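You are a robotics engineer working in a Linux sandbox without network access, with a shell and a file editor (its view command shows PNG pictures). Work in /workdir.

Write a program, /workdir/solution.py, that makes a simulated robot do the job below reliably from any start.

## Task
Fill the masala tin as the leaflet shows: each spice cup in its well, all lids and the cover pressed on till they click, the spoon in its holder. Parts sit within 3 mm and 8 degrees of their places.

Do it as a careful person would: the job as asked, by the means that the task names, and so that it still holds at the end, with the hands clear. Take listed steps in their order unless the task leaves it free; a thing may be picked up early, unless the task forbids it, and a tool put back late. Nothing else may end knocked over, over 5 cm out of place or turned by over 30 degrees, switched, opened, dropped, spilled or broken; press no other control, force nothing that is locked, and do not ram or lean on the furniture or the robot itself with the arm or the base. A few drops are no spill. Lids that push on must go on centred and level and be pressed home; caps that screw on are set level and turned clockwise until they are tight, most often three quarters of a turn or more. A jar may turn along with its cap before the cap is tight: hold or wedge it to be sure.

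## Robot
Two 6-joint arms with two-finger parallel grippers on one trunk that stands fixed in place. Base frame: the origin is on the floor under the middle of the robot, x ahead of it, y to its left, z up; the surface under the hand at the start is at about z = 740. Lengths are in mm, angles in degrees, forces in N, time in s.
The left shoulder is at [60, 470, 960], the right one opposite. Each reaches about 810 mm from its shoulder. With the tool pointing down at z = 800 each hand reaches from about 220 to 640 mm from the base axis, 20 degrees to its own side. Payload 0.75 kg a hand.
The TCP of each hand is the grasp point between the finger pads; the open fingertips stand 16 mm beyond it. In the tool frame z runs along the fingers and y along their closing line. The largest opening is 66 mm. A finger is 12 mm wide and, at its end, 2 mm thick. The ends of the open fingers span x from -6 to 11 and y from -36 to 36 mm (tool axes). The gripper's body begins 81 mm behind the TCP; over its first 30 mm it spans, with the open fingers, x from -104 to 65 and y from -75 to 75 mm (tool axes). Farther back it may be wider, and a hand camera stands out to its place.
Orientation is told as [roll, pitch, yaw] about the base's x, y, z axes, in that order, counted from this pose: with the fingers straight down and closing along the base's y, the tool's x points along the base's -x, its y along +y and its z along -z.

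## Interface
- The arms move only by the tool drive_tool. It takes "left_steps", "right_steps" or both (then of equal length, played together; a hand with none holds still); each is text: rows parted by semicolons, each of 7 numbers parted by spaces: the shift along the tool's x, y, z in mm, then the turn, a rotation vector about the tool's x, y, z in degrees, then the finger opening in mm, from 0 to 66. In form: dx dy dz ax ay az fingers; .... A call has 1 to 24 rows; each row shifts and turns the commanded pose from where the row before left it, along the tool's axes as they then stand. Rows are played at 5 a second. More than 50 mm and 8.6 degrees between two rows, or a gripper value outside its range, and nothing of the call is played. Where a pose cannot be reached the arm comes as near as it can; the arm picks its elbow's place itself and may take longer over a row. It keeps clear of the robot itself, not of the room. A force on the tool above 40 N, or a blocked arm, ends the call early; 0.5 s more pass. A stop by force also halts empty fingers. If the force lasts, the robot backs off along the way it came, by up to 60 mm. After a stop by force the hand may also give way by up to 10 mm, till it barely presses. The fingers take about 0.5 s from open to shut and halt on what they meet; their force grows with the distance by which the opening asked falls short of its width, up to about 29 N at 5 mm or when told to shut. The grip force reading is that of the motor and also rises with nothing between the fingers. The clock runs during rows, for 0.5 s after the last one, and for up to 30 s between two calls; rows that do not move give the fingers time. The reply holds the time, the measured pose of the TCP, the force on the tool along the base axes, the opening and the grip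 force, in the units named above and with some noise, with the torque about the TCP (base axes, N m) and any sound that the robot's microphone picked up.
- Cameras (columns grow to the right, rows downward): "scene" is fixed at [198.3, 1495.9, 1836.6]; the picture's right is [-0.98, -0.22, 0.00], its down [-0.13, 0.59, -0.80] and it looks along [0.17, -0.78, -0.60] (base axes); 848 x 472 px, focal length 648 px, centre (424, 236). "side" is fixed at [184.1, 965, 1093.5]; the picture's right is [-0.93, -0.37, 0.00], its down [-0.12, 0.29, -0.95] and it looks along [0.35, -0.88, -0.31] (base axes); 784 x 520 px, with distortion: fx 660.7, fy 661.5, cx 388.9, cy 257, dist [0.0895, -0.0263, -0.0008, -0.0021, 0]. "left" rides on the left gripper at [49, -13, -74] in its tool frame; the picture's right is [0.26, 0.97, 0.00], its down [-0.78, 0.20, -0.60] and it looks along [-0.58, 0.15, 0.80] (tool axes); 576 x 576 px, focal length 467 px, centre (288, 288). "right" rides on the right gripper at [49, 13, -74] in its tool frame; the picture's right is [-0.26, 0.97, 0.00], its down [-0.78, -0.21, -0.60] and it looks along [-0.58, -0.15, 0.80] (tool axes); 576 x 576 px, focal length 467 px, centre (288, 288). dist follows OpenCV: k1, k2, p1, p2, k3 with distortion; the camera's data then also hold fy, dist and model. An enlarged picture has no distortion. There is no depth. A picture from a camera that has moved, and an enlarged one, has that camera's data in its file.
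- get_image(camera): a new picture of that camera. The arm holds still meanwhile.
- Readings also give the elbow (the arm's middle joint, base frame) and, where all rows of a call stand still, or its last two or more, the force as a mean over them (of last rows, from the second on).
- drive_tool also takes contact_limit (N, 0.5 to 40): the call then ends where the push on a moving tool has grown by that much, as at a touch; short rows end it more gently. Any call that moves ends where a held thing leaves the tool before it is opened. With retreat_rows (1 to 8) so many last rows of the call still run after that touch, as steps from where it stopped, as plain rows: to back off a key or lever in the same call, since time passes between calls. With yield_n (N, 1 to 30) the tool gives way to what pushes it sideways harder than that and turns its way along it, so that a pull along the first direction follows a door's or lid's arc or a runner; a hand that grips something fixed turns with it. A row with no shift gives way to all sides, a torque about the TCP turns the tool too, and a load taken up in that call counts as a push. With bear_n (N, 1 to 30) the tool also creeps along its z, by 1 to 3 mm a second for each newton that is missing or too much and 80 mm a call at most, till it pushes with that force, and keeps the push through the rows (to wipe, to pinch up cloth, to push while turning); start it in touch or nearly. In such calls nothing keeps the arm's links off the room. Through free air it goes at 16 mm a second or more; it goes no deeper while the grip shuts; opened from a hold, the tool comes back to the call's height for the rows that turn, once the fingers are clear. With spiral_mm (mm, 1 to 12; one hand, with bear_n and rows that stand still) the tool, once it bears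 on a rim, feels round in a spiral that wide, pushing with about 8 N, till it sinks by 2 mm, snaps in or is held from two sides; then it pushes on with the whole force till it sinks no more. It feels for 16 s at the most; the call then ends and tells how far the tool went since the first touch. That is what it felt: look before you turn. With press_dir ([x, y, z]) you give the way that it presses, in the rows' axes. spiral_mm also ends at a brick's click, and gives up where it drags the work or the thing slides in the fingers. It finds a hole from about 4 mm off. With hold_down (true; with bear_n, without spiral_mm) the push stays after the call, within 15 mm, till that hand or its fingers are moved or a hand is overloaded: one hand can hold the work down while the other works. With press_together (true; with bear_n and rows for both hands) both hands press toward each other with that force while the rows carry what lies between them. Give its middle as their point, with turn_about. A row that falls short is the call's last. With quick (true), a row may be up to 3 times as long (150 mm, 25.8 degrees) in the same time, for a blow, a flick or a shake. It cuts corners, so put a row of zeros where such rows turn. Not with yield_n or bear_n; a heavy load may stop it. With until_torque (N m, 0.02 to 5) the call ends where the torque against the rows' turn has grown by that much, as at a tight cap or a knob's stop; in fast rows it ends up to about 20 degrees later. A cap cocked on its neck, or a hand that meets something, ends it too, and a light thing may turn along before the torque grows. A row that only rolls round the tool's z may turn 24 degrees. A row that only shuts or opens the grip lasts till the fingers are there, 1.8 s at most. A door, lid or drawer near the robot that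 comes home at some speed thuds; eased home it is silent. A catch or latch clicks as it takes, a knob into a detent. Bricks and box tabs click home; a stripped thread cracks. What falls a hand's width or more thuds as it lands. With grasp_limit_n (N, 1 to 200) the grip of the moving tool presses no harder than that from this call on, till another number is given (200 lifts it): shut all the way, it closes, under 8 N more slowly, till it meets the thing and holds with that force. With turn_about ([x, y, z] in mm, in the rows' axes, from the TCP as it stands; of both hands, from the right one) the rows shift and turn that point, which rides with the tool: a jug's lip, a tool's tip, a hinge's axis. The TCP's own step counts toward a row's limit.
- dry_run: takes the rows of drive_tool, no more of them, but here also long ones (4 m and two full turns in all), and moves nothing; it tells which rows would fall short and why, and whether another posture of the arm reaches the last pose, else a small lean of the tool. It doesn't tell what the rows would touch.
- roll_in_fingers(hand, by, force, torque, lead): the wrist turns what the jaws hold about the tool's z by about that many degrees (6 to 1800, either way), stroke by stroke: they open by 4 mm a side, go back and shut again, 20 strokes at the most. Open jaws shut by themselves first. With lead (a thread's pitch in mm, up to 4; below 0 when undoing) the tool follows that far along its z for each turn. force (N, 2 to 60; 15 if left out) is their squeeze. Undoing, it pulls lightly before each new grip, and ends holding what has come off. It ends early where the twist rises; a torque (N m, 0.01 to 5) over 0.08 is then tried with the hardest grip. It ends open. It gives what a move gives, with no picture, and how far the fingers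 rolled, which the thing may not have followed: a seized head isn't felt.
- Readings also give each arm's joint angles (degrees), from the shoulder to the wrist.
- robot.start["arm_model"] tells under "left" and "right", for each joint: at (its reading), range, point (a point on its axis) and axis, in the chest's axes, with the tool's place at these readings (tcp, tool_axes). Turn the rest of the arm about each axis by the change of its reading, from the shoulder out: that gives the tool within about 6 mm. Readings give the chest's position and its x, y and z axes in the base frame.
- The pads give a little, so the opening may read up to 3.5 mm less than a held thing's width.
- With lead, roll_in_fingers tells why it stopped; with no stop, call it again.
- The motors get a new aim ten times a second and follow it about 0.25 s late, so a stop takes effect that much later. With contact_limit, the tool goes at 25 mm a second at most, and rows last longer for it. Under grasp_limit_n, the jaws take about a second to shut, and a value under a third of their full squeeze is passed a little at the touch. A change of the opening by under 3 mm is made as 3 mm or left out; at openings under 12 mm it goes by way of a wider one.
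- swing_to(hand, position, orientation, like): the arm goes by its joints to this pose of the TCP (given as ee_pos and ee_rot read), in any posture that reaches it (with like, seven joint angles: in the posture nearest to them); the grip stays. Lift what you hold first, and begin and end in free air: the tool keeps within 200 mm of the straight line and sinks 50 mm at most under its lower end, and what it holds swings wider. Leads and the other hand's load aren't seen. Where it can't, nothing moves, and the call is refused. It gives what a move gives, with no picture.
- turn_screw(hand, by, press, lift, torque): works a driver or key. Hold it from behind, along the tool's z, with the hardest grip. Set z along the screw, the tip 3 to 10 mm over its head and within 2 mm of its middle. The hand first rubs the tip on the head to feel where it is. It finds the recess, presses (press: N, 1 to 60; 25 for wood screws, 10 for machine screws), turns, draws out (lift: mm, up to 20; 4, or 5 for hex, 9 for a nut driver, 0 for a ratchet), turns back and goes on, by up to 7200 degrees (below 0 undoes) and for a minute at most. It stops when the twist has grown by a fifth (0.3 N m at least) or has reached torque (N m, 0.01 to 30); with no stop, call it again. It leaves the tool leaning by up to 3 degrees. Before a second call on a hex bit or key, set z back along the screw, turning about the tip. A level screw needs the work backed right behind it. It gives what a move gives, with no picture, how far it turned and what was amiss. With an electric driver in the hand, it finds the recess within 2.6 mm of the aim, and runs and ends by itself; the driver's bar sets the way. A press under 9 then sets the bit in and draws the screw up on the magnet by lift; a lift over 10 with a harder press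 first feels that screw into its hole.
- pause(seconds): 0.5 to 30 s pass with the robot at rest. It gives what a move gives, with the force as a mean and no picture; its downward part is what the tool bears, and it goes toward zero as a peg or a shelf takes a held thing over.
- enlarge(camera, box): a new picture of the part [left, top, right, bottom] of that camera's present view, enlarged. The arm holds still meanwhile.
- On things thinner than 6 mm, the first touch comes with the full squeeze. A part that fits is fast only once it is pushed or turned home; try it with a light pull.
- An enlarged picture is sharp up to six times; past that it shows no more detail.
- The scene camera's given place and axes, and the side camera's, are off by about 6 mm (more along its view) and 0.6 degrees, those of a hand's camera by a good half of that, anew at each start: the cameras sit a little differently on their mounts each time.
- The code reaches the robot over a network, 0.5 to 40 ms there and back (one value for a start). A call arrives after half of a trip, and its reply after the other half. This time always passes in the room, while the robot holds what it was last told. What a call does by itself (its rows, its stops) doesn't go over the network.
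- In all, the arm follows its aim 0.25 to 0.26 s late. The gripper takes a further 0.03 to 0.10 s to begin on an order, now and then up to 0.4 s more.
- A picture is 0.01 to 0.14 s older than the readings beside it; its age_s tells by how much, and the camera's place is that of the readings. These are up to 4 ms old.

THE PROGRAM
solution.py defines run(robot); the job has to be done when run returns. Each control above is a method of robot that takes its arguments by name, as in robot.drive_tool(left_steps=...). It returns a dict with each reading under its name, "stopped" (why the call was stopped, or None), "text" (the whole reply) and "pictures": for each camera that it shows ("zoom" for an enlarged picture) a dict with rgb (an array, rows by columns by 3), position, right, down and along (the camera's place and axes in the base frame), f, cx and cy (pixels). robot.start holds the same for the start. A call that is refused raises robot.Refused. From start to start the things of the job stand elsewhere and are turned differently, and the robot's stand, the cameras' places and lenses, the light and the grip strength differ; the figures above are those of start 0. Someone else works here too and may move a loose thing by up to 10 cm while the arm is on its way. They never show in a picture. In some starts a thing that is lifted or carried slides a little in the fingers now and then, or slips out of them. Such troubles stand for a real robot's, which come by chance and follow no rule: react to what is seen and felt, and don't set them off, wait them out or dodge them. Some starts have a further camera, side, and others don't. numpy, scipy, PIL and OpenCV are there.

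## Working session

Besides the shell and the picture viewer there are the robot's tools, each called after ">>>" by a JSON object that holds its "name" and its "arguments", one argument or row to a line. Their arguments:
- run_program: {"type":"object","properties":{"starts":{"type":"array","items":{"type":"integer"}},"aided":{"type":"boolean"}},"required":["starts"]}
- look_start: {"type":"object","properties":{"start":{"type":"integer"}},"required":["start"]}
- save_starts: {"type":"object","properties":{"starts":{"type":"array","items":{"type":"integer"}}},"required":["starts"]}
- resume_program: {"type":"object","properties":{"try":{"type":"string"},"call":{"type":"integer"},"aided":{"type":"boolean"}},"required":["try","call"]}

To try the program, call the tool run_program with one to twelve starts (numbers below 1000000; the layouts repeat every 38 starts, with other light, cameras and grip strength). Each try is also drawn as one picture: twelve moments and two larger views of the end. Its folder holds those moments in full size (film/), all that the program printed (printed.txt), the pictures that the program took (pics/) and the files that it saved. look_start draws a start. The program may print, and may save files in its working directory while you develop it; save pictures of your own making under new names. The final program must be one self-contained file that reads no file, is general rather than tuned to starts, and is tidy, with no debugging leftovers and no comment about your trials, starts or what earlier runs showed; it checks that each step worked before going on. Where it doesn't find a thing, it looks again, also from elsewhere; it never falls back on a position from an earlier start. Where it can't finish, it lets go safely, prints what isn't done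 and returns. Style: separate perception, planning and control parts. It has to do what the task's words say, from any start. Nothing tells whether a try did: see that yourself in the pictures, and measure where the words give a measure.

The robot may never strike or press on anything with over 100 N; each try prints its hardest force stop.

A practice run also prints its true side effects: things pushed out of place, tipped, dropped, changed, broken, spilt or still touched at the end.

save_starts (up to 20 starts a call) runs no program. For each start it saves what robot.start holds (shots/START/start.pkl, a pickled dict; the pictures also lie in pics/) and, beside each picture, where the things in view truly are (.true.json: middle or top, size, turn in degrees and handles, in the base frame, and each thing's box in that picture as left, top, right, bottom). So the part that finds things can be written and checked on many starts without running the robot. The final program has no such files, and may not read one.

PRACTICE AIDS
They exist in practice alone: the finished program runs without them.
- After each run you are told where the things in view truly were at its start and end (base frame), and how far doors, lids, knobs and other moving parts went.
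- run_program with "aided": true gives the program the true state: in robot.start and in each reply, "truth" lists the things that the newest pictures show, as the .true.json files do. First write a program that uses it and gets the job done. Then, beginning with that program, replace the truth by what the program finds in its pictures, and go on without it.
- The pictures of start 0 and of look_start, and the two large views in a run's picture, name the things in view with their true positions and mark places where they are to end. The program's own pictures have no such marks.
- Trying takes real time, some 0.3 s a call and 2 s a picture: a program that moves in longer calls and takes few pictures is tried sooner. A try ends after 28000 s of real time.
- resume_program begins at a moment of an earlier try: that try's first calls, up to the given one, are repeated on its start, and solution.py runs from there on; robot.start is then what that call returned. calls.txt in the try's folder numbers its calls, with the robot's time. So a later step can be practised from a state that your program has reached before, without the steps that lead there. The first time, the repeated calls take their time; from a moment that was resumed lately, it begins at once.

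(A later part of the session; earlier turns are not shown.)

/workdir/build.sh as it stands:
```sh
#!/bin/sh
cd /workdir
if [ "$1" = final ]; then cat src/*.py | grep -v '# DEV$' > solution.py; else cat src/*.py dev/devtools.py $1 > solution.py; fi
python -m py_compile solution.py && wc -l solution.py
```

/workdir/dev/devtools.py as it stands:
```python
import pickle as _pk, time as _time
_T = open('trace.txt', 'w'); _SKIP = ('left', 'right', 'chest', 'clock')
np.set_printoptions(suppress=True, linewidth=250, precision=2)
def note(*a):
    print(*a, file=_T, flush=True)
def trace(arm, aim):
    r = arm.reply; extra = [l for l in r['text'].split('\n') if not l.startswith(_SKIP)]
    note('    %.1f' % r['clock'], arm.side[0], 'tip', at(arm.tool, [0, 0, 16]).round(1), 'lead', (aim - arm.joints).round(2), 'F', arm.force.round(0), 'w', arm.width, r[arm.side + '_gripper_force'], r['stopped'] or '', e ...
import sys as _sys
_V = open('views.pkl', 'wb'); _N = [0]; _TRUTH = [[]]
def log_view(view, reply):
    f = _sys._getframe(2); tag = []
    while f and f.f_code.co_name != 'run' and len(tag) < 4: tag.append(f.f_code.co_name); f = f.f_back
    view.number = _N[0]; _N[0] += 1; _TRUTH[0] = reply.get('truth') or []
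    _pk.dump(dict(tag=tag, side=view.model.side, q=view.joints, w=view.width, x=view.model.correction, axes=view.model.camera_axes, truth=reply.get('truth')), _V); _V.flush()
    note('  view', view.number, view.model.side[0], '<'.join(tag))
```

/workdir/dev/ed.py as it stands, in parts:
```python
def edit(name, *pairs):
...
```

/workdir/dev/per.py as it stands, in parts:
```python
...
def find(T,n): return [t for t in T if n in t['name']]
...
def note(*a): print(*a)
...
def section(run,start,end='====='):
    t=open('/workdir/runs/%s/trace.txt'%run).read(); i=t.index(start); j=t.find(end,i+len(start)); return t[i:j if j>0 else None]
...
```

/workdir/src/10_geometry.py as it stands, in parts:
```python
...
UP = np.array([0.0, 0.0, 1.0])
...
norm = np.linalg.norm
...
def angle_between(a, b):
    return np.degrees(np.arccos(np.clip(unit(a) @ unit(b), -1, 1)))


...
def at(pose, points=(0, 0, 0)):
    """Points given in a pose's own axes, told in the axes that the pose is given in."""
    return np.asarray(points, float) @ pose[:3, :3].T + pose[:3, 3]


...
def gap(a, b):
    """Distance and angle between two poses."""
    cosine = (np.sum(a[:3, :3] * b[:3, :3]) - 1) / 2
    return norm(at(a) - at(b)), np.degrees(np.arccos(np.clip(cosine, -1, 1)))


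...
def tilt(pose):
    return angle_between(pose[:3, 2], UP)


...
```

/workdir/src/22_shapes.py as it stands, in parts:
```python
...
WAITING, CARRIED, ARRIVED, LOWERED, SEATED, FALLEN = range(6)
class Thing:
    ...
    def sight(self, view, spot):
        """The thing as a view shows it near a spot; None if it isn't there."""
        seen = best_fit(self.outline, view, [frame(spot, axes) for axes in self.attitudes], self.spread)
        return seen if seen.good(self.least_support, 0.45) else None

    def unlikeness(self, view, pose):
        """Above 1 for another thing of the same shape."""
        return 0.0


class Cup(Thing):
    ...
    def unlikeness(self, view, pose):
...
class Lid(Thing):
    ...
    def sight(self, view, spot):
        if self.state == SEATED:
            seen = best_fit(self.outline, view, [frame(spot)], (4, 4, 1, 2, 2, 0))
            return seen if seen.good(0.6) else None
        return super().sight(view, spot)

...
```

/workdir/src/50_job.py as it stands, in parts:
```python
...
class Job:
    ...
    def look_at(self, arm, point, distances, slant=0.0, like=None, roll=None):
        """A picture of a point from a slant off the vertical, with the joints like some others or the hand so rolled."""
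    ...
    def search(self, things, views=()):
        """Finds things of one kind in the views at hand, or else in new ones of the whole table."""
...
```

```bash
cd /workdir && cat dev/per.py dev/lib.py dev/ed.py dev/exp5.py; ls . dev; ls -d tries/* | tail -20; df -h . | tail -1
```

```text
from lib import *
import glob,time
for f in sorted(glob.glob('/workdir/src/[123]*.py')): exec(compile(open(f).read(),f,'exec'))
AX={'left':turn([-31.16,-23.98,72.43]),'right':turn([-25.68,-33.36,100.8])}
X76=np.array([-4.54, 1.7, 1.2, -0.06, -0.05, 0.17, -0.38, 0.35, -0.35, 1.78, -0.89, -1.71, 3.34, -2.12, -5.63, -0.13, -0.21, -0.09])
def draw(view,shape=None,pose=None,im=None,k=1,col=(0,255,0),mask=False,gain=1):
    if im is None:
        im=np.clip(255*(view.rgb/255.)**(1/gain),0,255).astype('uint8')
        if mask: im[cv2.Canny(view.open*255,50,100)>0]=(255,0,255)
        im=cv2.resize(im,None,fx=k,fy=k,interpolation=cv2.INTER_CUBIC)
    if shape is not None:
        for u in view.project(at(pose,shape(at(inverse(pose)@view.pose))[:,:3])): cv2.circle(im,tuple(int(v) for v in np.clip(((u+.5)*k-.5)*16,-9e4,9e4)),16,col,-1,cv2.LINE_AA,4)
    return im
def crop(im,view,p,half,k=1,size=300):
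    u=(view.project(p)+.5)*k; h=view.focal*half/norm(p-at(view.pose))*k; s=size/2/h
    return cv2.warpAffine(im,np.array([[s,0,size/2-u[0]*s],[0,s,size/2-u[1]*s]]),(size,size),flags=cv2.INTER_LINEAR)
def label(im,t):
    cv2.putText(im,t,(3,14),0,.45,(0,0,0),3); cv2.putText(im,t,(3,14),0,.45,(255,255,0),1); return im
def find(T,n): return [t for t in T if n in t['name']]
def tinpose(T):
    t=find(T,'round')[0]; return frame(np.array(t['centre'])-about_z(t['yaw'])@[13,0,32],about_z(t['yaw']))
def refine(items,x0,sig,reaches=(8,4,2,1.5)):
    """items: list of (view, f) with f(x)->outline in world axes (fixed count)"""
    x0=np.array(x0,float); x=x0.copy(); sig=np.array(sig,float)
    for tol in reaches:
        M=[]
        for v,f in items:
            o=f(x); u=v.project(o[:,:3]); n=unit((v.project(o[:,:3]+.01*o[:,3:6])-u)[:,::-1]*[-1,1]); r=int(tol*2)+3
            pl,st=edges_across(v,u,n,o[:,6].astype(int),r); w=st[:,r]*v.shows(u)*(np.abs(pl[:,r])<tol*1.5)*(o[:,7] if o.shape[1]>7 else 1); M.append((u+n*pl[:,r,None],n,w))
        def res(x): return np.concatenate([np.sum((v.project(f(x)[:,:3])-e)*n,1)*w for (v,f),(e,n,w) in zip(items,M)]+[(x-x0)/sig*.3])
        r=least_squares(res,x,loss='cauchy',f_scale=tol/2.5,max_nfev=12,diff_step=None); x=r.x
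    w=np.concatenate([m[2] for m in M]); print('  matched %.2f rms %.2f'%((w>0).mean(),np.sqrt(np.sum(r.fun[:len(w)]**2)/np.sum(w**2))))
    return x
def world(o,pose): return np.c_[at(pose,o[:,:3]),o[:,3:6]@pose[:3,:3].T,o[:,6:]]
def eye_in(v,pose): return at(inverse(pose)@v.pose)
def note(*a): print(*a)
def runviews(run,final=True):
    d=glob.glob('/workdir/runs/'+run)[0]; f=open(d+'/views.pkl','rb'); R=[]
    while True:
        try: R.append(pickle.load(f))
        except Exception: break
    P=[p for p in sorted(glob.glob(d+'/pics/*.png'),key=lambda p:int(os.path.basename(p).split('_')[0])) if '/000_' not in p]; last={r['side']:r['x'] for r in R}
    class Lazy:
        rec=R
        def __len__(s): return len(R)
        def __getitem__(s,i):
            r=R[i]; v=View(dict(rgb=rd(P[i]),f=466.6,cx=288,cy=288),r['q'],r['w'],ArmModel(r['side'],r['axes'],last[r['side']] if final else r['x'])); v.truth=r['truth']; v.tag=r['tag']; v.number=i; return v
    return Lazy()
RUNS=[3,4,5,8,10,11,21,24,25,28,34,36]
def alltruth(V,idx=range(10)):
    out=[]
    for i in idx:
        for t in V.rec[i]['truth']:
            if 'centre' in t and not any(o['name']==t['name'] and norm(np.subtract(o['centre'],t['centre']))<6 for o in out): out.append(t)
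    return out

import re
def section(run,start,end='====='):
    t=open('/workdir/runs/%s/trace.txt'%run).read(); i=t.index(start); j=t.find(end,i+len(start)); return t[i:j if j>0 else None]
def viewnos(text,tag=''): return [int(n) for n in re.findall(r'view (\d+) . '+tag,text)]
def vecs(line): return [np.array(x.replace(',',' ').split(),float) for x in re.findall(r'\[([-\d., e]+)\]',line)]

def surveyed(run):
    global note
    V=runviews(run); views=[V[i] for i in range(10)]; sc=Scene(); old=note; note=lambda *a:None
    for g in [[sc.tin]]+sc.groups: sc.find(g,views)
    T=alltruth(V); yaw=find(T,'round')[0]['yaw']; sc.tin.pose=frame([*at(sc.tin.pose)[:2],740],about_z(yaw))
    sc.map_table(views); note=old; return sc
def roommap(sc):
    r=sc.room_at(GRID,but=[sc.tin]); im=np.dstack([np.clip(r*2,0,255)]*3).astype('uint8'); im[sc.room==0]=(0,0,160)
    P=lambda p:(int((p[1]+800)/2),int((p[0]-150)/2))
    for t in sc.known(): cv2.circle(im,P(at(t.pose)),int(t.radius/2),(255,0,0),1)
    cv2.circle(im,P(at(sc.tin.pose,Tin.holder)),4,(255,0,0),1); cv2.line(im,P((sc.edge,-800)),P((sc.edge,800)),(0,255,0))
    return np.ascontiguousarray(im[::-1,::-1])
def allruns(pats=('012_*','01[89]_*','02*','03*')):
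    out={}
    for p in pats:
        for d in sorted(glob.glob('/workdir/runs/'+p)):
            if os.path.exists(d+'/views.pkl') and os.path.exists(d+'/trace.txt') and 'sweep<survey' in open(d+'/trace.txt').read(3000): out[int(d.split('start')[1])]=os.path.basename(d)
    return [out[k] for k in sorted(out)]
def drops(pat='021_*'):
    out=[]
    for d in sorted(glob.glob('/workdir/runs/'+pat)):
        t=open(d+'/trace.txt').read()
        for m in re.finditer(r'DROPPED ([a-z ]+) (\[.*\])',t): out.append((os.path.basename(d),m[1],vecs(m[2])[0],viewnos(t[m.end():])[:3]))
    return out
import json,pickle,numpy as np,cv2
def load(s): return pickle.load(open(f'/workdir/shots/{s}/start.pkl','rb'))
def truth(s):
    out=[]
    import os
    for c in ['scene','side','left','right']:
        p=f'/workdir/shots/{s}/pics/000_{c}.true.json'
        if not os.path.exists(p): continue
        for t in json.load(open(p))['things']:
            if not any(o['name']==t['name'] and o.get('centre')==t.get('centre') for o in out): out.append(t)
    return out
def save(name,rgb): cv2.imwrite('/workdir/dev/v/'+name,rgb[...,::-1] if rgb.ndim==3 else rgb)
def montage(ims,cols,size=None):
    if size: ims=[cv2.resize(i,size,interpolation=cv2.INTER_AREA) for i in ims]
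    while len(ims)%cols: ims.append(np.zeros_like(ims[0]))
    return np.vstack([np.hstack(ims[i:i+cols]) for i in range(0,len(ims),cols)])
def proj(c,p):
    d=np.asarray(p,float)-c['position']; z=d@c['along']
    x=(d@c['right'])/z; y=(d@c['down'])/z
    if 'dist' in c:
        k1,k2,p1,p2,k3=c['dist']; r=x*x+y*y; k=1+k1*r+k2*r*r+k3*r**3
        x,y=x*k+2*p1*x*y+p2*(r+2*x*x), y*k+p1*(r+2*y*y)+2*p2*x*y
    return np.stack([c['cx']+c['f']*x, c['cy']+c.get('fy',c['f'])*y],-1)
import glob
def pics(run,pat='*'): return [f for f in sorted(glob.glob(f'/workdir/runs/{run}*/pics/{pat}.png')) if '/000_' not in f]
def rd(f): return cv2.imread(f)[...,::-1].copy()
def ortho(c,z=745,x0=200,x1=900,y0=-650,y1=650,res=2.0):
    X,Y=np.meshgrid(np.arange(x1,x0,-res),np.arange(y1,y0,-res),indexing='ij')
    u=proj(c,np.stack([X,Y,X*0+z],-1)).astype('float32')
    return cv2.remap(c['rgb'],u[...,0],u[...,1],cv2.INTER_CUBIC)
np.set_printoptions(suppress=True,linewidth=200,precision=2)
def cam(f):
    c={k:(np.array(v) if isinstance(v,list) else v) for k,v in json.load(open(f[:-4]+'.json')).items()}; c['rgb']=rd(f); return c
def plane(c,o,a,b,ra,rb,res,grid=10,gain=1):
    A,B=np.meshgrid(np.arange(*ra,res),np.arange(*rb,res))
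    u=proj(c,np.array(o)+A[...,None]*a+B[...,None]*b).astype('float32')-.5
    im=cv2.remap(c['rgb'],u[...,0],u[...,1],cv2.INTER_CUBIC); im=np.clip(im*float(gain),0,255).astype('uint8'); ov=im.copy()
    for v in np.arange(np.ceil(ra[0]/grid)*grid,ra[1],grid):
        x=int(round((v-ra[0])/res)); cv2.line(ov,(x,0),(x,9999),(0,255,255) if v else (255,0,0),1); cv2.putText(im,'%d'%v,(x+2,12),0,.35,(255,255,0))
    for v in np.arange(np.ceil(rb[0]/grid)*grid,rb[1],grid):
        y=int(round((v-rb[0])/res)); cv2.line(ov,(0,y),(9999,y),(0,255,255) if v else (255,0,0),1); cv2.putText(im,'%d'%v,(2,y-2),0,.35,(255,255,0))
    return cv2.addWeighted(im,.75,ov,.25,0)
def plot(xs,ys,size=(330,300),title='',cols=None,line=False):
    W,H=size; im=np.full((H,W,3),255,'uint8'); xs=np.asarray(xs,float); ys=np.asarray(ys,float)
    x0,x1,y0,y1=xs.min(),xs.max(),ys.min(),ys.max(); x1+=1e-9; y1+=1e-9
    X=lambda v:int(20+(v-x0)/(x1-x0)*(W-40)); Y=lambda v:int(H-20-(v-y0)/(y1-y0)*(H-40))
    cv2.line(im,(X(0),0),(X(0),H),(200,200,200)); cv2.line(im,(0,Y(0)),(W,Y(0)),(200,200,200)); cv2.rectangle(im,(0,0),(W-1,H-1),(0,0,0))
    pal=[(255,0,0),(0,160,0),(0,0,255),(0,0,0),(255,0,255),(0,200,200)]
    for i,(a,b) in enumerate(zip(xs,ys)):
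        cv2.circle(im,(X(a),Y(b)),2,pal[(cols[i] if cols is not None else 0)%6],-1)
        if line and i: cv2.line(im,(X(xs[i-1]),Y(ys[i-1])),(X(a),Y(b)),(150,150,150))
    cv2.putText(im,title,(30,12),0,.4,(0,0,0)); cv2.putText(im,'%.2f'%y1,(2,24),0,.35,(0,0,0)); cv2.putText(im,'%.2f'%y0,(2,H-22),0,.35,(0,0,0)); cv2.putText(im,'%.2f'%x0,(20,H-4),0,.35,(0,0,0)); cv2.putText(im,'%.2f'%x1,(W-45,H-4),0,.35,(0,0,0))
    return im
import os
if os.path.exists("/workdir/dev/v/z.png"): os.remove("/workdir/dev/v/z.png")
def edit(name, *pairs):
    import glob
    p = glob.glob('/workdir/src/%s*' % name)[0]; s = open(p).read()
    for a, b in zip(pairs[::2], pairs[1::2]):
        if isinstance(a, tuple):
            i = s.index(a[0]); j = s.index(a[1], i + len(a[0])) if a[1] else len(s); assert s.count(a[0]) == 1, a
            s = s[:i] + b + s[j:]
        else:
            assert s.count(a) == 1, (s.count(a), a)
            s = s.replace(a, b)
    open(p, 'w').write(s)

def run(robot):
    job = Job(robot); job.survey(); sc = job.scene
    rng = np.random.default_rng(int(abs(robot.start['left_ee_pos'][0]) * 10))
    plan = [(c, w) for w, c in sc.cups.items()] + [(l, i) for i, l in enumerate(sc.lids)] + [(sc.spoon, 0), (sc.cover, 0)]
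    keep = rng.integers(0, 5)
    for k, (thing, well) in enumerate(plan):
        try:
            if k < keep: job.install(thing, well); continue
            note('=====', 'drop', thing.name)
            seat = job.tin.seat(thing if not isinstance(thing, Lid) else Cup('chilli'), well)
            arm, joints = job.choose_arm(thing, seat)
            view = job.look_at(arm, at(thing.pose), (200, 240, 300), 45 if thing is sc.spoon else 20, joints)
            if not sc.locate(thing, view): continue
            job.grip(arm, thing, job.tin.pose @ seat); job.lift(arm)
            cost, spin = Grips(thing).placing(arm, sc, job.tin.pose @ seat, arm.held)
            over = job.over(arm, job.tin.pose @ seat @ spun(spin)[0] @ inverse(arm.held))
            path = route(arm.model, sc, arm.joints, arm.model.joints(over), job.spheres(arm), arm.held)
            n = rng.integers(2, len(path)); arm.follow(path[:n - 1]); held = arm.held
            try: arm.follow(path[n - 1:n + 2], 66)
            except Setback: pass
            arm.load = arm.held = None; p = at(arm.tool @ held); note('DROPPED', thing.name, p); p[2] = 760
            thing.pose = frame(p + [0, 2000, 0])
            for d, roll in (((240, 280), None), ((330, 380), 0), ((330, 380), 100)): job.look_at(arm, p, d, 10, None, roll)
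        except Setback as s:
            note('SETBACK', s)
            if job.at_work.load: job.let_go(job.at_work)
.:
__pycache__
build.sh
dev
pics
runs
shots
solution.py
src
start0

dev:
calib1.pkl
calib1.py
calib2.py
calib3.py
cups.pkl
devtools.py
ed.py
exp2.py
exp3.py
exp4.py
exp5.py
exp_common.py
id1.py
id2.py
kin.py
lib.py
lids.pkl
per.py
scene10.pkl
scene11.pkl
scene12.pkl
scene21.pkl
scene24.pkl
scene25.pkl
scene28.pkl
scene3.pkl
scene34.pkl
scene36.pkl
scene4.pkl
scene5.pkl
scene8.pkl
t.py
t2.py
tin1.py
tinC.pkl
tints.pkl
v
/dev/vda        252G  4.3G   77G   6% /ls: cannot access 'tries/*': No such file or directory
```

```bash
cd /workdir/dev && cat > t.py <<'E'
from ed import edit
edit('26', ('    def locate(self', '    def track_tin'), '''    @staticmethod
    def locate(thing, view):
        """Brings a thing's pose up to date if a view shows it about where it was. Tells whether it does."""
        seen = thing.sight(view, at(thing.pose))
        note('  locate', thing.name, seen and (round(seen.support, 2), at(seen.pose), round(tilt(seen.pose), 1)))  # DEV
        if not seen or thing.unlikeness(view, seen.pose) >= 1:
            return False
        expected = gap(seen.pose, thing.pose)[0] < 4 and angle_between(seen.pose[:3, 2], thing.pose[:3, 2]) < 4
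        if expected or seen.support > thing.least_support + 0.08:
            thing.pose = seen.pose
            return True
        return False

''')
edit('50', '''        for distances, roll in ((close, None), ((330, 380), 0), ((330, 380), 100)):
            view = self.look_at(arm, at(thing.pose, UP * thing.above / 2), distances, slant, like, roll)
            if self.scene.locate(thing, view):
                return view
        self.search([thing])
''', '''        views = []
        for distances, roll in ((close, None), ((330, 380), 0), ((330, 380), 100)):
            view = self.look_at(arm, at(thing.pose, UP * thing.above / 2), distances, slant, like, roll)
            if self.scene.locate(thing, view) or (thing.state != SEATED and self.scene.find([thing], [view])):
                return view
            views.append(view)
        self.tin.contents.pop(thing, None)
        self.search([thing], views)
''', '''(inside[2, 3] < handling.drop + 4.5 and norm(inside[:2, 3]) < 6 and tilt(inside) < 5)''',
 '''(inside[2, 3] < sunk and norm(inside[:2, 3]) < 6 and tilt(inside) < 5)''',
 '''        spoon = isinstance(thing, Spoon)
''', '''        spoon, sunk = isinstance(thing, Spoon), handling.drop + min(4.5, 0.55 * handling.entry)
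''')
E
python t.py && cd .. && ./build.sh
```

```text
1690 solution.py
```

>>> {"name": "run_program", "arguments": {
  "starts": [39,50,52,54,55,26,27,29,30,31],
  "aided": true
}}

```text
start 39: the program ran to its end; ended at 642 s after 489 calls; force stops 0; side effects: none; picture: runs/022_start39/film.png
truly, at the start (base frame, mm): round spice tin middle [497.0, -63.0, 772.0], turned -99.0 degrees; cardamom cup middle [335.0, 398.0, 758.0], turned 7.0 degrees; turmeric cup middle [283.0, 123.0, 765.0], turned -16.0 degrees; chilli cup middle [555.0, 360.0, 763.0], turned -151.0 degrees; rock salt cup middle [452.0, 395.0, 758.0], turned -94.0 degrees; mustard seed cup middle [413.0, 130.0, 766.0], turned -90.0 degrees; rose petal cup middle [392.0, 226.0, 766.0], turned -96.0 degrees; cumin cup middle [300.0, 256.0, 766.0], turned 98.0 degrees; brass spice spoon middle [581.0, 130.0, 787.0], turned -90.0 degrees; clear cup lid middle [505.0, 255.0, 759.0], turned 5.0 degrees; clear cup lid middle [497.0, 130.0, 759.0], turned 90.0 degrees; clear cup lid middle [693.0, 291.0, 751.0], turned 53.0 degrees; clear cup lid middle [581.0, 215.0, 759.0], turned 90.0 degrees; clear cup lid middle [333.0, -263.0, 759.0], turned -119.0 degrees; clear cup lid middle [323.0, -388.0, 759.0], turned 93.0 degrees; clear cup lid middle [293.0, -477.0, 759.0], turned -18.0 degrees
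truly, at the end (base frame, mm): round spice tin middle [349.0, -40.0, 772.0], turned -100.0 degrees; cardamom cup middle [351.0, -27.0, 762.0], turned 43.0 degrees; turmeric cup middle [372.0, -86.0, 762.0], turned 72.0 degrees; chilli cup middle [412.0, -38.0, 762.0], turned 110.0 degrees; rock salt cup middle [391.0, 19.0, 762.0], turned 108.0 degrees; mustard seed cup middle [330.0, 31.0, 762.0], turned -177.0 degrees; rose petal cup middle [290.0, -16.0, 762.0], turned -116.0 degrees; cumin cup middle [312.0, -74.0, 762.0], turned 114.0 degrees; brass spice spoon middle [330.0, -142.0, 787.0], turned -98.0 degrees; clear cup lid middle [290.0, -16.0, 785.0], turned -3.0 degrees; clear cup lid middle [351.0, -27.0, 785.0], turned 46.0 degrees; clear cup lid middle [391.0, 19.0, 785.0], turned 79.0 degrees; clear cup lid middle [330.0, 31.0, 785.0], turned 24.0 degrees; clear cup lid middle [312.0, -74.0, 785.0], turned -106.0 degrees; clear cup lid middle [372.0, -86.0, 785.0], turned -177.0 degrees; clear cup lid middle [412.0, -38.0, 785.0], turned 130.0 degrees
The tin is filled and closed.

start 50: the program ran to its end; ended at 665 s after 501 calls; force stops 0; side effects: none; picture: runs/022_start50/film.png
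truly, at the start (base frame, mm): round spice tin middle [471.0, -85.0, 772.0], turned -91.0 degrees; cardamom cup middle [413.0, 215.0, 766.0], turned -90.0 degrees; turmeric cup middle [282.0, 112.0, 764.0], turned 141.0 degrees; chilli cup middle [409.0, 298.0, 766.0], turned -23.0 degrees; rock salt cup middle [317.0, 337.0, 766.0], turned -99.0 degrees; mustard seed cup middle [413.0, 130.0, 766.0], turned -90.0 degrees; rose petal cup middle [507.0, 403.0, 758.0], turned 145.0 degrees; cumin cup middle [334.0, 206.0, 766.0], turned 22.0 degrees; brass spice spoon middle [581.0, 130.0, 787.0], turned -90.0 degrees; clear cup lid middle [497.0, 215.0, 759.0], turned 90.0 degrees; clear cup lid middle [497.0, 130.0, 759.0], turned 90.0 degrees; clear cup lid middle [718.0, 265.0, 751.0], turned -171.0 degrees; clear cup lid middle [596.0, 211.0, 759.0], turned 28.0 degrees; clear cup lid middle [464.0, -240.0, 758.0], turned 177.0 degrees; clear cup lid middle [365.0, -385.0, 759.0], turned 96.0 degrees; clear cup lid middle [286.0, -333.0, 758.0], turned 92.0 degrees
truly, at the end (base frame, mm): round spice tin middle [349.0, -43.0, 772.0], turned -91.0 degrees; cardamom cup middle [349.0, -30.0, 762.0], turned -69.0 degrees; turmeric cup middle [378.0, -84.0, 762.0], turned -149.0 degrees; chilli cup middle [410.0, -32.0, 762.0], turned -159.0 degrees; rock salt cup middle [381.0, 22.0, 762.0], turned 148.0 degrees; mustard seed cup middle [320.0, 24.0, 762.0], turned 129.0 degrees; rose petal cup middle [288.0, -29.0, 762.0], turned 72.0 degrees; cumin cup middle [318.0, -83.0, 762.0], turned 22.0 degrees; brass spice spoon middle [347.0, -146.0, 787.0], turned -90.0 degrees; clear cup lid middle [320.0, 24.0, 785.0], turned 3.0 degrees; clear cup lid middle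 [381.0, 22.0, 785.0], turned 89.0 degrees; clear cup lid middle [410.0, -32.0, 785.0], turned 176.0 degrees; clear cup lid middle [349.0, -30.0, 785.0], turned -37.0 degrees; clear cup lid middle [318.0, -83.0, 785.0], turned 167.0 degrees; clear cup lid middle [288.0, -29.0, 785.0], turned 90.0 degrees; clear cup lid middle [378.0, -84.0, 785.0], turned -153.0 degrees
The tin is filled and closed.

start 52: the program ran to its end; ended at 656 s after 488 calls; force stops 0; side effects: none; picture: runs/022_start52/film.png
truly, at the start (base frame, mm): round spice tin middle [497.0, 34.0, 772.0], turned -83.0 degrees; cardamom cup middle [305.0, 454.0, 764.0], turned 12.0 degrees; turmeric cup middle [305.0, 222.0, 766.0], turned -141.0 degrees; chilli cup middle [478.0, 496.0, 758.0], turned -84.0 degrees; rock salt cup middle [329.0, 320.0, 766.0], turned 71.0 degrees; mustard seed cup middle [413.0, 230.0, 766.0], turned -90.0 degrees; rose petal cup middle [394.0, 506.0, 758.0], turned 63.0 degrees; cumin cup middle [584.0, 497.0, 758.0], turned -6.0 degrees; brass spice spoon middle [581.0, 230.0, 787.0], turned -90.0 degrees; clear cup lid middle [416.0, 371.0, 759.0], turned -123.0 degrees; clear cup lid middle [497.0, 230.0, 759.0], turned 90.0 degrees; clear cup lid middle [589.0, 296.0, 759.0], turned -97.0 degrees; clear cup lid middle [733.0, 331.0, 751.0], turned 135.0 degrees; clear cup lid middle [279.0, -186.0, 756.0], turned -47.0 degrees; clear cup lid middle [286.0, -309.0, 758.0], turned -96.0 degrees; clear cup lid middle [288.0, -433.0, 751.0], turned 0.0 degrees
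truly, at the end (base frame, mm): round spice tin middle [350.0, 16.0, 772.0], turned -83.0 degrees; cardamom cup middle [349.0, 28.0, 762.0], turned -99.0 degrees; turmeric cup middle [385.0, -21.0, 762.0], turned -33.0 degrees; chilli cup middle [409.0, 36.0, 762.0], turned 177.0 degrees; rock salt cup middle [373.0, 85.0, 762.0], turned -68.0 degrees; mustard seed cup middle [312.0, 78.0, 762.0], turned 150.0 degrees; rose petal cup middle [287.0, 21.0, 762.0], turned -3.0 degrees; cumin cup middle [324.0, -27.0, 762.0], turned -89.0 degrees; brass spice spoon middle [362.0, -86.0, 787.0], turned -83.0 degrees; clear cup lid middle [373.0, 85.0, 785.0], turned 162.0 degrees; clear cup lid middle [349.0, 28.0, 785.0], turned 37.0 degrees; clear cup lid middle [312.0, 78.0, 785.0], turned 157.0 degrees; clear cup lid middle [287.0, 21.0, 785.0], turned 6.0 degrees; clear cup lid middle [385.0, -21.0, 785.0], turned -110.0 degrees; clear cup lid middle [409.0, 36.0, 785.0], turned 71.0 degrees; clear cup lid middle [324.0, -27.0, 785.0], turned 70.0 degrees
The tin is filled and closed.

start 54: the program ran to its end; ended at 456 s after 315 calls; force stops 0; side effects: none; picture: runs/022_start54/film.png
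truly, at the start (base frame, mm): round spice tin middle [527.0, 0.0, 772.0], turned -101.0 degrees; cardamom cup middle [413.0, 315.0, 766.0], turned -90.0 degrees; turmeric cup middle [297.0, 193.0, 766.0], turned -4.0 degrees; chilli cup middle [449.0, 490.0, 758.0], turned 51.0 degrees; rock salt cup middle [296.0, 464.0, 763.0], turned 8.0 degrees; mustard seed cup middle [413.0, 230.0, 766.0], turned -90.0 degrees; rose petal cup middle [493.0, 393.0, 766.0], turned -11.0 degrees; cumin cup middle [318.0, 356.0, 766.0], turned 136.0 degrees; brass spice spoon middle [581.0, 230.0, 787.0], turned -90.0 degrees; clear cup lid middle [497.0, 315.0, 759.0], turned 90.0 degrees; clear cup lid middle [494.0, 182.0, 759.0], turned 164.0 degrees; clear cup lid middle [581.0, 400.0, 759.0], turned 90.0 degrees; clear cup lid middle [740.0, 341.0, 751.0], turned 5.0 degrees; clear cup lid middle [286.0, -156.0, 758.0], turned -147.0 degrees; clear cup lid middle [348.0, -285.0, 759.0], turned 91.0 degrees; clear cup lid middle [425.0, -429.0, 752.0], turned -12.0 degrees
truly, at the end (base frame, mm): round spice tin middle [348.0, 11.0, 772.0], turned -96.0 degrees; cardamom cup middle [350.0, 24.0, 762.0], turned -106.0 degrees; turmeric cup middle [374.0, -32.0, 762.0], turned 95.0 degrees; chilli cup middle [410.0, 17.0, 762.0], turned -65.0 degrees; rock salt cup middle [384.0, 73.0, 762.0], turned -161.0 degrees; mustard seed cup middle [324.0, 80.0, 762.0], turned 110.0 degrees; rose petal cup middle [288.0, 29.0, 762.0], turned -81.0 degrees; cumin cup middle [314.0, -27.0, 762.0], turned -149.0 degrees; brass spice spoon middle [581.0, 230.0, 787.0], turned -90.0 degrees; clear cup lid middle [497.0, 315.0, 759.0], turned 90.0 degrees; clear cup lid middle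 [494.0, 182.0, 759.0], turned 164.0 degrees; clear cup lid middle [384.0, 73.0, 785.0], turned 26.0 degrees; clear cup lid middle [806.0, 401.0, 751.0], turned 2.0 degrees; clear cup lid middle [350.0, 24.0, 785.0], turned 147.0 degrees; clear cup lid middle [348.0, -285.0, 759.0], turned 91.0 degrees; clear cup lid middle [425.0, -429.0, 752.0], turned -12.0 degrees
setback: the lid is no longer under the hand
setback: there is no way to grip the lid
setback: there is no way to grip the lid
setback: there is no way to grip the lid
setback: there is no way to grip the lid
Giving up: there is no way to grip the lid
Not done: lid, lid, lid, lid, lid, cover, spoon

start 55: the program ran to its end; ended at 690 s after 523 calls; force stops 0; side effects: none; picture: runs/022_start55/film.png
truly, at the start (base frame, mm): round spice tin middle [455.0, -84.0, 772.0], turned -106.0 degrees; cardamom cup middle [496.0, 216.0, 766.0], turned -55.0 degrees; turmeric cup middle [329.0, 130.0, 766.0], turned -90.0 degrees; chilli cup middle [394.0, 378.0, 758.0], turned -127.0 degrees; rock salt cup middle [300.0, 374.0, 758.0], turned 171.0 degrees; mustard seed cup middle [413.0, 130.0, 766.0], turned -90.0 degrees; rose petal cup middle [329.0, 215.0, 766.0], turned -90.0 degrees; cumin cup middle [413.0, 300.0, 766.0], turned -90.0 degrees; brass spice spoon middle [581.0, 130.0, 787.0], turned -90.0 degrees; clear cup lid middle [522.0, 388.0, 751.0], turned 76.0 degrees; clear cup lid middle [497.0, 130.0, 759.0], turned 90.0 degrees; clear cup lid middle [628.0, 316.0, 757.0], turned 177.0 degrees; clear cup lid middle [614.0, 210.0, 759.0], turned 155.0 degrees; clear cup lid middle [329.0, -290.0, 759.0], turned 90.0 degrees; clear cup lid middle [545.0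, -533.0, 751.0], turned 104.0 degrees; clear cup lid middle [306.0, -457.0, 759.0], turned 87.0 degrees
truly, at the end (base frame, mm): round spice tin middle [344.0, -42.0, 772.0], turned -108.0 degrees; cardamom cup middle [347.0, -29.0, 762.0], turned -114.0 degrees; turmeric cup middle [362.0, -90.0, 762.0], turned 94.0 degrees; chilli cup middle [407.0, -49.0, 762.0], turned 74.0 degrees; rock salt cup middle [394.0, 12.0, 762.0], turned 30.0 degrees; mustard seed cup middle [336.0, 31.0, 762.0], turned 143.0 degrees; rose petal cup middle [289.0, -10.0, 762.0], turned -87.0 degrees; cumin cup middle [303.0, -71.0, 762.0], turned -114.0 degrees; brass spice spoon middle [313.0, -140.0, 787.0], turned -101.0 degrees; clear cup lid middle [394.0, 12.0, 785.0], turned -46.0 degrees; clear cup lid middle [289.0, -10.0, 785.0], turned 40.0 degrees; clear cup lid middle [347.0, -29.0, 785.0], turned 138.0 degrees; clear cup lid middle [336.0, 31.0, 785.0], turned 86.0 degrees; clear cup lid middle [362.0, -90.0, 785.0], turned 110.0 degrees; clear cup lid middle [303.0, -71.0, 785.0], turned 61.0 degrees; clear cup lid middle [407.0, -49.0, 785.0], turned -140.0 degrees
setback: the spoon is not home
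setback: the spoon is no longer under the hand
setback: the spoon is no longer under the hand
setback: the spoon is no longer under the hand
setback: the spoon is no longer under the hand
Giving up: the spoon is no longer under the hand
Not done: spoon

start 26: the program ran to its end; ended at 656 s after 494 calls; force stops 0; side effects: none; picture: runs/022_start26/film.png
truly, at the start (base frame, mm): round spice tin middle [480.0, -8.0, 772.0], turned 11.0 degrees; cardamom cup middle [383.0, 256.0, 766.0], turned 179.0 degrees; turmeric cup middle [282.0, 182.0, 764.0], turned 20.0 degrees; chilli cup middle [497.0, 350.0, 766.0], turned -90.0 degrees; rock salt cup middle [493.0, 259.0, 766.0], turned -172.0 degrees; mustard seed cup middle [413.0, 180.0, 766.0], turned -90.0 degrees; rose petal cup middle [423.0, 445.0, 758.0], turned 137.0 degrees; cumin cup middle [413.0, 350.0, 766.0], turned -90.0 degrees; brass spice spoon middle [581.0, 180.0, 787.0], turned -90.0 degrees; clear cup lid middle [330.0, 457.0, 751.0], turned 31.0 degrees; clear cup lid middle [497.0, 180.0, 759.0], turned 90.0 degrees; clear cup lid middle [596.0, 374.0, 759.0], turned -127.0 degrees; clear cup lid middle [608.0, 250.0, 759.0], turned -110.0 degrees; clear cup lid middle [437.0, -199.0, 759.0], turned -17.0 degrees; clear cup lid middle [332.0, -307.0, 759.0], turned -39.0 degrees; clear cup lid middle [335.0, -434.0, 759.0], turned 167.0 degrees
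truly, at the end (base frame, mm): round spice tin middle [360.0, 27.0, 772.0], turned 13.0 degrees; cardamom cup middle [346.0, 24.0, 762.0], turned 158.0 degrees; turmeric cup middle [392.0, 65.0, 762.0], turned -134.0 degrees; chilli cup middle [334.0, 84.0, 762.0], turned 170.0 degrees; rock salt cup middle [288.0, 42.0, 762.0], turned 49.0 degrees; mustard seed cup middle [302.0, -17.0, 762.0], turned -146.0 degrees; rose petal cup middle [361.0, -35.0, 762.0], turned -34.0 degrees; cumin cup middle [405.0, 6.0, 762.0], turned 141.0 degrees; brass spice spoon middle [460.0, 50.0, 787.0], turned 12.0 degrees; clear cup lid middle [392.0, 65.0, 785.0], turned -115.0 degrees; clear cup lid middle [346.0, 24.0, 785.0], turned 46.0 degrees; clear cup lid middle [302.0, -17.0, 785.0], turned -51.0 degrees; clear cup lid middle [334.0, 84.0, 785.0], turned -135.0 degrees; clear cup lid middle [361.0, -35.0, 785.0], turned 0.0 degrees; clear cup lid middle [288.0, 42.0, 785.0], turned -77.0 degrees; clear cup lid middle [405.0, 6.0, 785.0], turned -34.0 degrees
The tin is filled and closed.

start 27: the program ran to its end; ended at 660 s after 499 calls; force stops 0; side effects: none; picture: runs/022_start27/film.png
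truly, at the start (base frame, mm): round spice tin middle [469.0, 38.0, 772.0], turned -93.0 degrees; cardamom cup middle [409.0, 311.0, 766.0], turned -91.0 degrees; turmeric cup middle [303.0, 262.0, 766.0], turned -97.0 degrees; chilli cup middle [479.0, 477.0, 758.0], turned -37.0 degrees; rock salt cup middle [395.0, 504.0, 758.0], turned -6.0 degrees; mustard seed cup middle [408.0, 226.0, 766.0], turned -91.0 degrees; rose petal cup middle [334.0, 366.0, 766.0], turned -19.0 degrees; cumin cup middle [596.0, 486.0, 758.0], turned 55.0 degrees; brass spice spoon middle [576.0, 224.0, 787.0], turned -91.0 degrees; clear cup lid middle [493.0, 310.0, 759.0], turned 89.0 degrees; clear cup lid middle [487.0, 235.0, 759.0], turned 167.0 degrees; clear cup lid middle [580.0, 352.0, 759.0], turned -179.0 degrees; clear cup lid middle [712.0, 289.0, 751.0], turned -102.0 degrees; clear cup lid middle [296.0, -178.0, 759.0], turned 163.0 degrees; clear cup lid middle [299.0, -296.0, 759.0], turned 6.0 degrees; clear cup lid middle [300.0, -436.0, 752.0], turned -81.0 degrees
truly, at the end (base frame, mm): round spice tin middle [350.0, 12.0, 772.0], turned -91.0 degrees; cardamom cup middle [350.0, 25.0, 762.0], turned -123.0 degrees; turmeric cup middle [380.0, -29.0, 762.0], turned -8.0 degrees; chilli cup middle [412.0, 23.0, 762.0], turned -150.0 degrees; rock salt cup middle [382.0, 78.0, 762.0], turned 157.0 degrees; mustard seed cup middle [320.0, 78.0, 762.0], turned 138.0 degrees; rose petal cup middle [289.0, 25.0, 762.0], turned -3.0 degrees; cumin cup middle [318.0, -28.0, 762.0], turned -38.0 degrees; brass spice spoon middle [348.0, -91.0, 787.0], turned -91.0 degrees; clear cup lid middle [382.0, 78.0, 785.0], turned 43.0 degrees; clear cup lid middle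 [320.0, 78.0, 785.0], turned -166.0 degrees; clear cup lid middle [350.0, 25.0, 785.0], turned 178.0 degrees; clear cup lid middle [412.0, 23.0, 785.0], turned -112.0 degrees; clear cup lid middle [318.0, -28.0, 785.0], turned 74.0 degrees; clear cup lid middle [380.0, -29.0, 785.0], turned 91.0 degrees; clear cup lid middle [289.0, 25.0, 785.0], turned -108.0 degrees
The tin is filled and closed.

start 29: the program ran to its end; ended at 640 s after 491 calls; force stops 0; side effects: none; picture: runs/022_start29/film.png
truly, at the start (base frame, mm): round spice tin middle [478.0, -36.0, 772.0], turned -4.0 degrees; cardamom cup middle [507.0, 340.0, 766.0], turned 1.0 degrees; turmeric cup middle [278.0, 153.0, 764.0], turned -145.0 degrees; chilli cup middle [318.0, 444.0, 758.0], turned 147.0 degrees; rock salt cup middle [307.0, 287.0, 766.0], turned 143.0 degrees; mustard seed cup middle [375.0, 164.0, 766.0], turned -143.0 degrees; rose petal cup middle [493.0, 451.0, 758.0], turned -20.0 degrees; cumin cup middle [395.0, 262.0, 766.0], turned -57.0 degrees; brass spice spoon middle [581.0, 180.0, 787.0], turned -90.0 degrees; clear cup lid middle [499.0, 231.0, 759.0], turned 18.0 degrees; clear cup lid middle [493.0, 121.0, 756.0], turned -97.0 degrees; clear cup lid middle [713.0, 373.0, 751.0], turned -94.0 degrees; clear cup lid middle [668.0, 265.0, 751.0], turned -58.0 degrees; clear cup lid middle [309.0, -215.0, 759.0], turned -58.0 degrees; clear cup lid middle [317.0, -338.0, 759.0], turned 92.0 degrees; clear cup lid middle [315.0, -476.0, 757.0], turned 150.0 degrees
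truly, at the end (base frame, mm): round spice tin middle [361.0, 16.0, 772.0], turned -6.0 degrees; cardamom cup middle [349.0, 17.0, 762.0], turned -81.0 degrees; turmeric cup middle [404.0, 42.0, 762.0], turned -108.0 degrees; chilli cup middle [355.0, 79.0, 762.0], turned 49.0 degrees; rock salt cup middle [299.0, 53.0, 762.0], turned 81.0 degrees; mustard seed cup middle [292.0, -9.0, 762.0], turned -25.0 degrees; rose petal cup middle [343.0, -43.0, 762.0], turned 82.0 degrees; cumin cup middle [398.0, -19.0, 762.0], turned 59.0 degrees; brass spice spoon middle [464.0, 6.0, 787.0], turned -6.0 degrees; clear cup lid middle [349.0, 17.0, 785.0], turned 15.0 degrees; clear cup lid middle [355.0, 79.0, 785.0], turned -105.0 degrees; clear cup lid middle [398.0, -19.0, 785.0], turned -132.0 degrees; clear cup lid middle [404.0, 42.0, 785.0], turned -59.0 degrees; clear cup lid middle [343.0, -43.0, 785.0], turned -37.0 degrees; clear cup lid middle [299.0, 53.0, 785.0], turned 55.0 degrees; clear cup lid middle [292.0, -9.0, 785.0], turned -135.0 degrees
The tin is filled and closed.

start 30: the program ran to its end; ended at 678 s after 505 calls; force stops 0; side effects: none; picture: runs/022_start30/film.png
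truly, at the start (base frame, mm): round spice tin middle [530.0, -3.0, 772.0], turned -97.0 degrees; cardamom cup middle [413.0, 315.0, 766.0], turned -90.0 degrees; turmeric cup middle [329.0, 230.0, 766.0], turned -90.0 degrees; chilli cup middle [494.0, 458.0, 763.0], turned 90.0 degrees; rock salt cup middle [309.0, 473.0, 758.0], turned 44.0 degrees; mustard seed cup middle [413.0, 230.0, 766.0], turned -90.0 degrees; rose petal cup middle [329.0, 315.0, 766.0], turned -90.0 degrees; cumin cup middle [406.0, 500.0, 758.0], turned 22.0 degrees; brass spice spoon middle [581.0, 230.0, 787.0], turned -90.0 degrees; clear cup lid middle [497.0, 315.0, 759.0], turned 90.0 degrees; clear cup lid middle [519.0, 179.0, 758.0], turned 58.0 degrees; clear cup lid middle [617.0, 426.0, 759.0], turned 4.0 degrees; clear cup lid middle [661.0, 332.0, 751.0], turned 0.0 degrees; clear cup lid middle [317.0, -203.0, 759.0], turned -28.0 degrees; clear cup lid middle [321.0, -282.0, 759.0], turned -95.0 degrees; clear cup lid middle [307.0, -369.0, 759.0], turned 164.0 degrees
truly, at the end (base frame, mm): round spice tin middle [345.0, 11.0, 772.0], turned -95.0 degrees; cardamom cup middle [347.0, 23.0, 762.0], turned -113.0 degrees; turmeric cup middle [373.0, -32.0, 762.0], turned 57.0 degrees; chilli cup middle [408.0, 18.0, 762.0], turned -18.0 degrees; rock salt cup middle [382.0, 73.0, 762.0], turned -109.0 degrees; mustard seed cup middle [321.0, 80.0, 762.0], turned 104.0 degrees; rose petal cup middle [285.0, 29.0, 762.0], turned -115.0 degrees; cumin cup middle [311.0, -27.0, 762.0], turned -11.0 degrees; brass spice spoon middle [336.0, -92.0, 787.0], turned -95.0 degrees; clear cup lid middle [382.0, 73.0, 785.0], turned 70.0 degrees; clear cup lid middle [347.0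, 23.0, 785.0], turned 18.0 degrees; clear cup lid middle [321.0, 80.0, 785.0], turned -58.0 degrees; clear cup lid middle [408.0, 18.0, 785.0], turned -25.0 degrees; clear cup lid middle [311.0, -27.0, 785.0], turned -29.0 degrees; clear cup lid middle [373.0, -32.0, 785.0], turned -18.0 degrees; clear cup lid middle [285.0, 29.0, 785.0], turned 129.0 degrees
setback: the turmeric cup is no longer under the hand
The tin is filled and closed.

start 31: the program ran to its end; ended at 659 s after 500 calls; force stops 0; side effects: none; picture: runs/022_start31/film.png
truly, at the start (base frame, mm): round spice tin middle [526.0, 19.0, 772.0], turned -82.0 degrees; cardamom cup middle [396.0, 346.0, 766.0], turned 23.0 degrees; turmeric cup middle [313.0, 198.0, 766.0], turned 94.0 degrees; chilli cup middle [561.0, 458.0, 763.0], turned 21.0 degrees; rock salt cup middle [304.0, 483.0, 758.0], turned -43.0 degrees; mustard seed cup middle [413.0, 230.0, 766.0], turned -90.0 degrees; rose petal cup middle [305.0, 324.0, 766.0], turned -13.0 degrees; cumin cup middle [429.0, 473.0, 758.0], turned 44.0 degrees; brass spice spoon middle [581.0, 230.0, 787.0], turned -90.0 degrees; clear cup lid middle [499.0, 352.0, 759.0], turned -172.0 degrees; clear cup lid middle [497.0, 230.0, 759.0], turned 90.0 degrees; clear cup lid middle [734.0, 301.0, 751.0], turned -3.0 degrees; clear cup lid middle [595.0, 342.0, 759.0], turned -32.0 degrees; clear cup lid middle [325.0, -184.0, 759.0], turned 86.0 degrees; clear cup lid middle [357.0, -265.0, 759.0], turned 66.0 degrees; clear cup lid middle [343.0, -406.0, 758.0], turned 4.0 degrees
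truly, at the end (base frame, mm): round spice tin middle [347.0, 15.0, 772.0], turned -83.0 degrees; cardamom cup middle [346.0, 28.0, 762.0], turned -58.0 degrees; turmeric cup middle [382.0, -22.0, 762.0], turned -141.0 degrees; chilli cup middle [407.0, 35.0, 762.0], turned -84.0 degrees; rock salt cup middle [370.0, 84.0, 762.0], turned -153.0 degrees; mustard seed cup middle [308.0, 77.0, 762.0], turned 142.0 degrees; rose petal cup middle [284.0, 19.0, 762.0], turned 15.0 degrees; cumin cup middle [322.0, -30.0, 762.0], turned 149.0 degrees; brass spice spoon middle [360.0, -88.0, 787.0], turned -83.0 degrees; clear cup lid middle [308.0, 77.0, 785.0], turned 144.0 degrees; clear cup lid middle [346.0, 28.0, 785.0], turned 87.0 degrees; clear cup lid middle [407.0, 35.0, 785.0], turned 11.0 degrees; clear cup lid middle [370.0, 84.0, 785.0], turned -105.0 degrees; clear cup lid middle [322.0, -30.0, 785.0], turned 108.0 degrees; clear cup lid middle [284.0, 19.0, 785.0], turned 54.0 degrees; clear cup lid middle [382.0, -22.0, 785.0], turned -169.0 degrees
setback: the left arm was stopped: stopped in row 6 (left hand): the held thing left the tool; the commanded pose is now the measured one
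The tin is filled and closed.
```

```bash
cd /workdir/dev && python - <<'E'
from per import *
t=section('022_start55','===== spoon')
print('\n'.join(l[:200] for l in t.split('\n') if not l.startswith('    '))[:5000])
E
```

```text
===== spoon 0
tin place [351.94 -27.13 740.04] [346. -24. 740.] 73.88445298925501 68.33440469689658 568.200046357065 530.6463877171243
  view 132 l look_at<inspect<try_to_install<persist
  locate spoon (np.float64(0.65), array([582.75, 133.69, 809.05]), np.float64(0.6))
pick spoon left 1.38 [ 25.16  56.82  48.62  28.97  63.55 -80.09] lean -28
  view 133 l grip<try_to_install<persist<install
  before grip 0.55 0.79 [-0.39 -0.8   0.06] 1.0
  view 134 l check_load<lift<try_to_install<persist
  in hand 0.63 0.7 0.7 [2.83 0.   8.62] [ 2.25 -0.28  9.48] [1.46 0.47 0.  ]
place spoon [1.59] [4]
  view 135 l check_load<hover<set_down<try_to_install
  in hand 0.67 0.68 0.7 [ 2.25 -0.28  9.48] [ 2.67 -0.39  8.67] [ 0.23 -0.36 -0.  ]
  tin 0.71 0.14 [352.94 -28.18 741.08] -107.2 0.1
  hover 33 [-16.36 -78.22 -60.28] 0.4
  view 136 l check_load<hover<set_down<try_to_install
  in hand 0.65 0.65 0.46 [ 2.25 -0.28  9.48] [ 2.17 -0.28  9.49] [ 0.45  0.08 -0.  ]
  hover 33 [ 0.02  1.15 -1.76] 0.5
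  lowered [-1.87 -0.94 -1.55] [-4.3  5.1 -0.4]
  view 137 l check_load<set_down<try_to_install<persist
  in hand 0.34 0.42 0.45 [ 2.25 -0.28  9.48] [ 2.1  -0.24  9.61] [ 0.75 -1.43 -0.  ]
  sunk [ 1.54 -1.57  2.4 ] 1.5
  view 138 l look_at<inspect<try_to_install<persist
  locate spoon (np.float64(0.62), array([ 317.39, -138.76,  812.78]), np.float64(0.7))
  tin 0.67 0.15 [352.96 -28.06 740.66] -107.3 0.2
confirm spoon [ 0.41 -0.79  0.08] 0.6 6.3
SETBACK the spoon is not home
tin place [352.96 -28.06 740.66] [390. -24. 740.] 75.19764763456772 93.43860401166178 591.3266497463392 555.8575797208904
  view 139 r look_at<inspect<try_to_install<persist
  locate spoon None
  view 140 r look_at<inspect<try_to_install<persist
  locate spoon (np.float64(0.6), array([ 316.71, -138.32,  812.43]), np.float64(0.6))
  tin 0.63 0.91 [352.98 -25.92 740.07] -108.1 0.2
confirm spoon [2.41 0.48 0.06] 0.5 4.0
pick spoon right 0.29 [ 52.14  27.96  98.46  -1.18  59.52 -15.72] lean 4
  view 141 r grip<try_to_install<persist<install
  before grip 0.4 1.0 [-2.27 -0.77 -0.  ] 0.3
SETBACK the spoon is no longer under the hand
tin place [352.98 -25.92 740.07] [390. -24. 740.] 73.36542768247682 93.43445535902761 591.3266497463392 555.8575797208904
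  view 142 r look_at<inspect<try_to_install<persist
  locate spoon None
  view 143 r look_at<inspect<try_to_install<persist
  locate spoon (np.float64(0.59), array([ 316.86, -138.45,  811.9 ]), np.float64(0.7))
  tin 0.63 0.92 [352.81 -26.11 739.89] -106.9 0.2
confirm spoon [ 2.16 -1.69 -0.17] 0.6 4.9
pick spoon right 0.3 [ 52.25  27.98  98.57  -1.47  59.34 -17.55] lean 4
  view 144 r grip<try_to_install<persist<install
  before grip 0.42 1.0 [-0.04  0.25  0.4 ] 1.1
SETBACK the spoon is no longer under the hand
tin place [352.81 -26.11 739.89] [390. -24. 740.] 73.43774489837608 93.43819706179698 591.3266497463392 555.8575797208904
  view 145 r look_at<inspect<try_to_install<persist
  locate spoon None
  view 146 r look_at<inspect<try_to_install<persist
  locate spoon (np.float64(0.55), array([ 315.94, -139.01,  811.17]), np.float64(1.0))
  tin 0.64 0.91 [352.63 -25.64 740.14] -106.0 0.2
confirm spoon [ 3.24 -4.14 -1.04] 1.1 1.9
pick spoon right 0.28 [ 51.75  25.76 102.55  -0.26  53.69 -16.29] lean 0
  view 147 r grip<try_to_install<persist<install
  before grip 0.36 1.0 [-0.4  -0.69 -0.5 ] 2.1
SETBACK the spoon is no longer under the hand
tin place [352.63 -25.64 740.14] [386. -24. 740.] 72.9432117903333 90.8061825054917 589.1259596510494 553.4685733156682
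  view 148 r look_at<inspect<try_to_install<persist
  locate spoon None
  view 149 r look_at<inspect<try_to_install<persist
  locate spoon (np.float64(0.6), array([ 316.16, -138.89,  811.19]), np.float64(0.8))
  tin 0.63 0.91 [352.58 -25.65 739.87] -105.8 0.2
confirm spoon [ 3.08 -4.37 -0.82] 0.9 2.1
pick spoon right 0.28 [ 51.65  25.87 102.35  -0.01  53.94 -17.11] lean 0
  view 150 r grip<try_to_install<persist<install
  before grip 0.35 1.0 [0.41 0.92 0.59] 0.9
SETBACK the spoon is no longer under the hand
```

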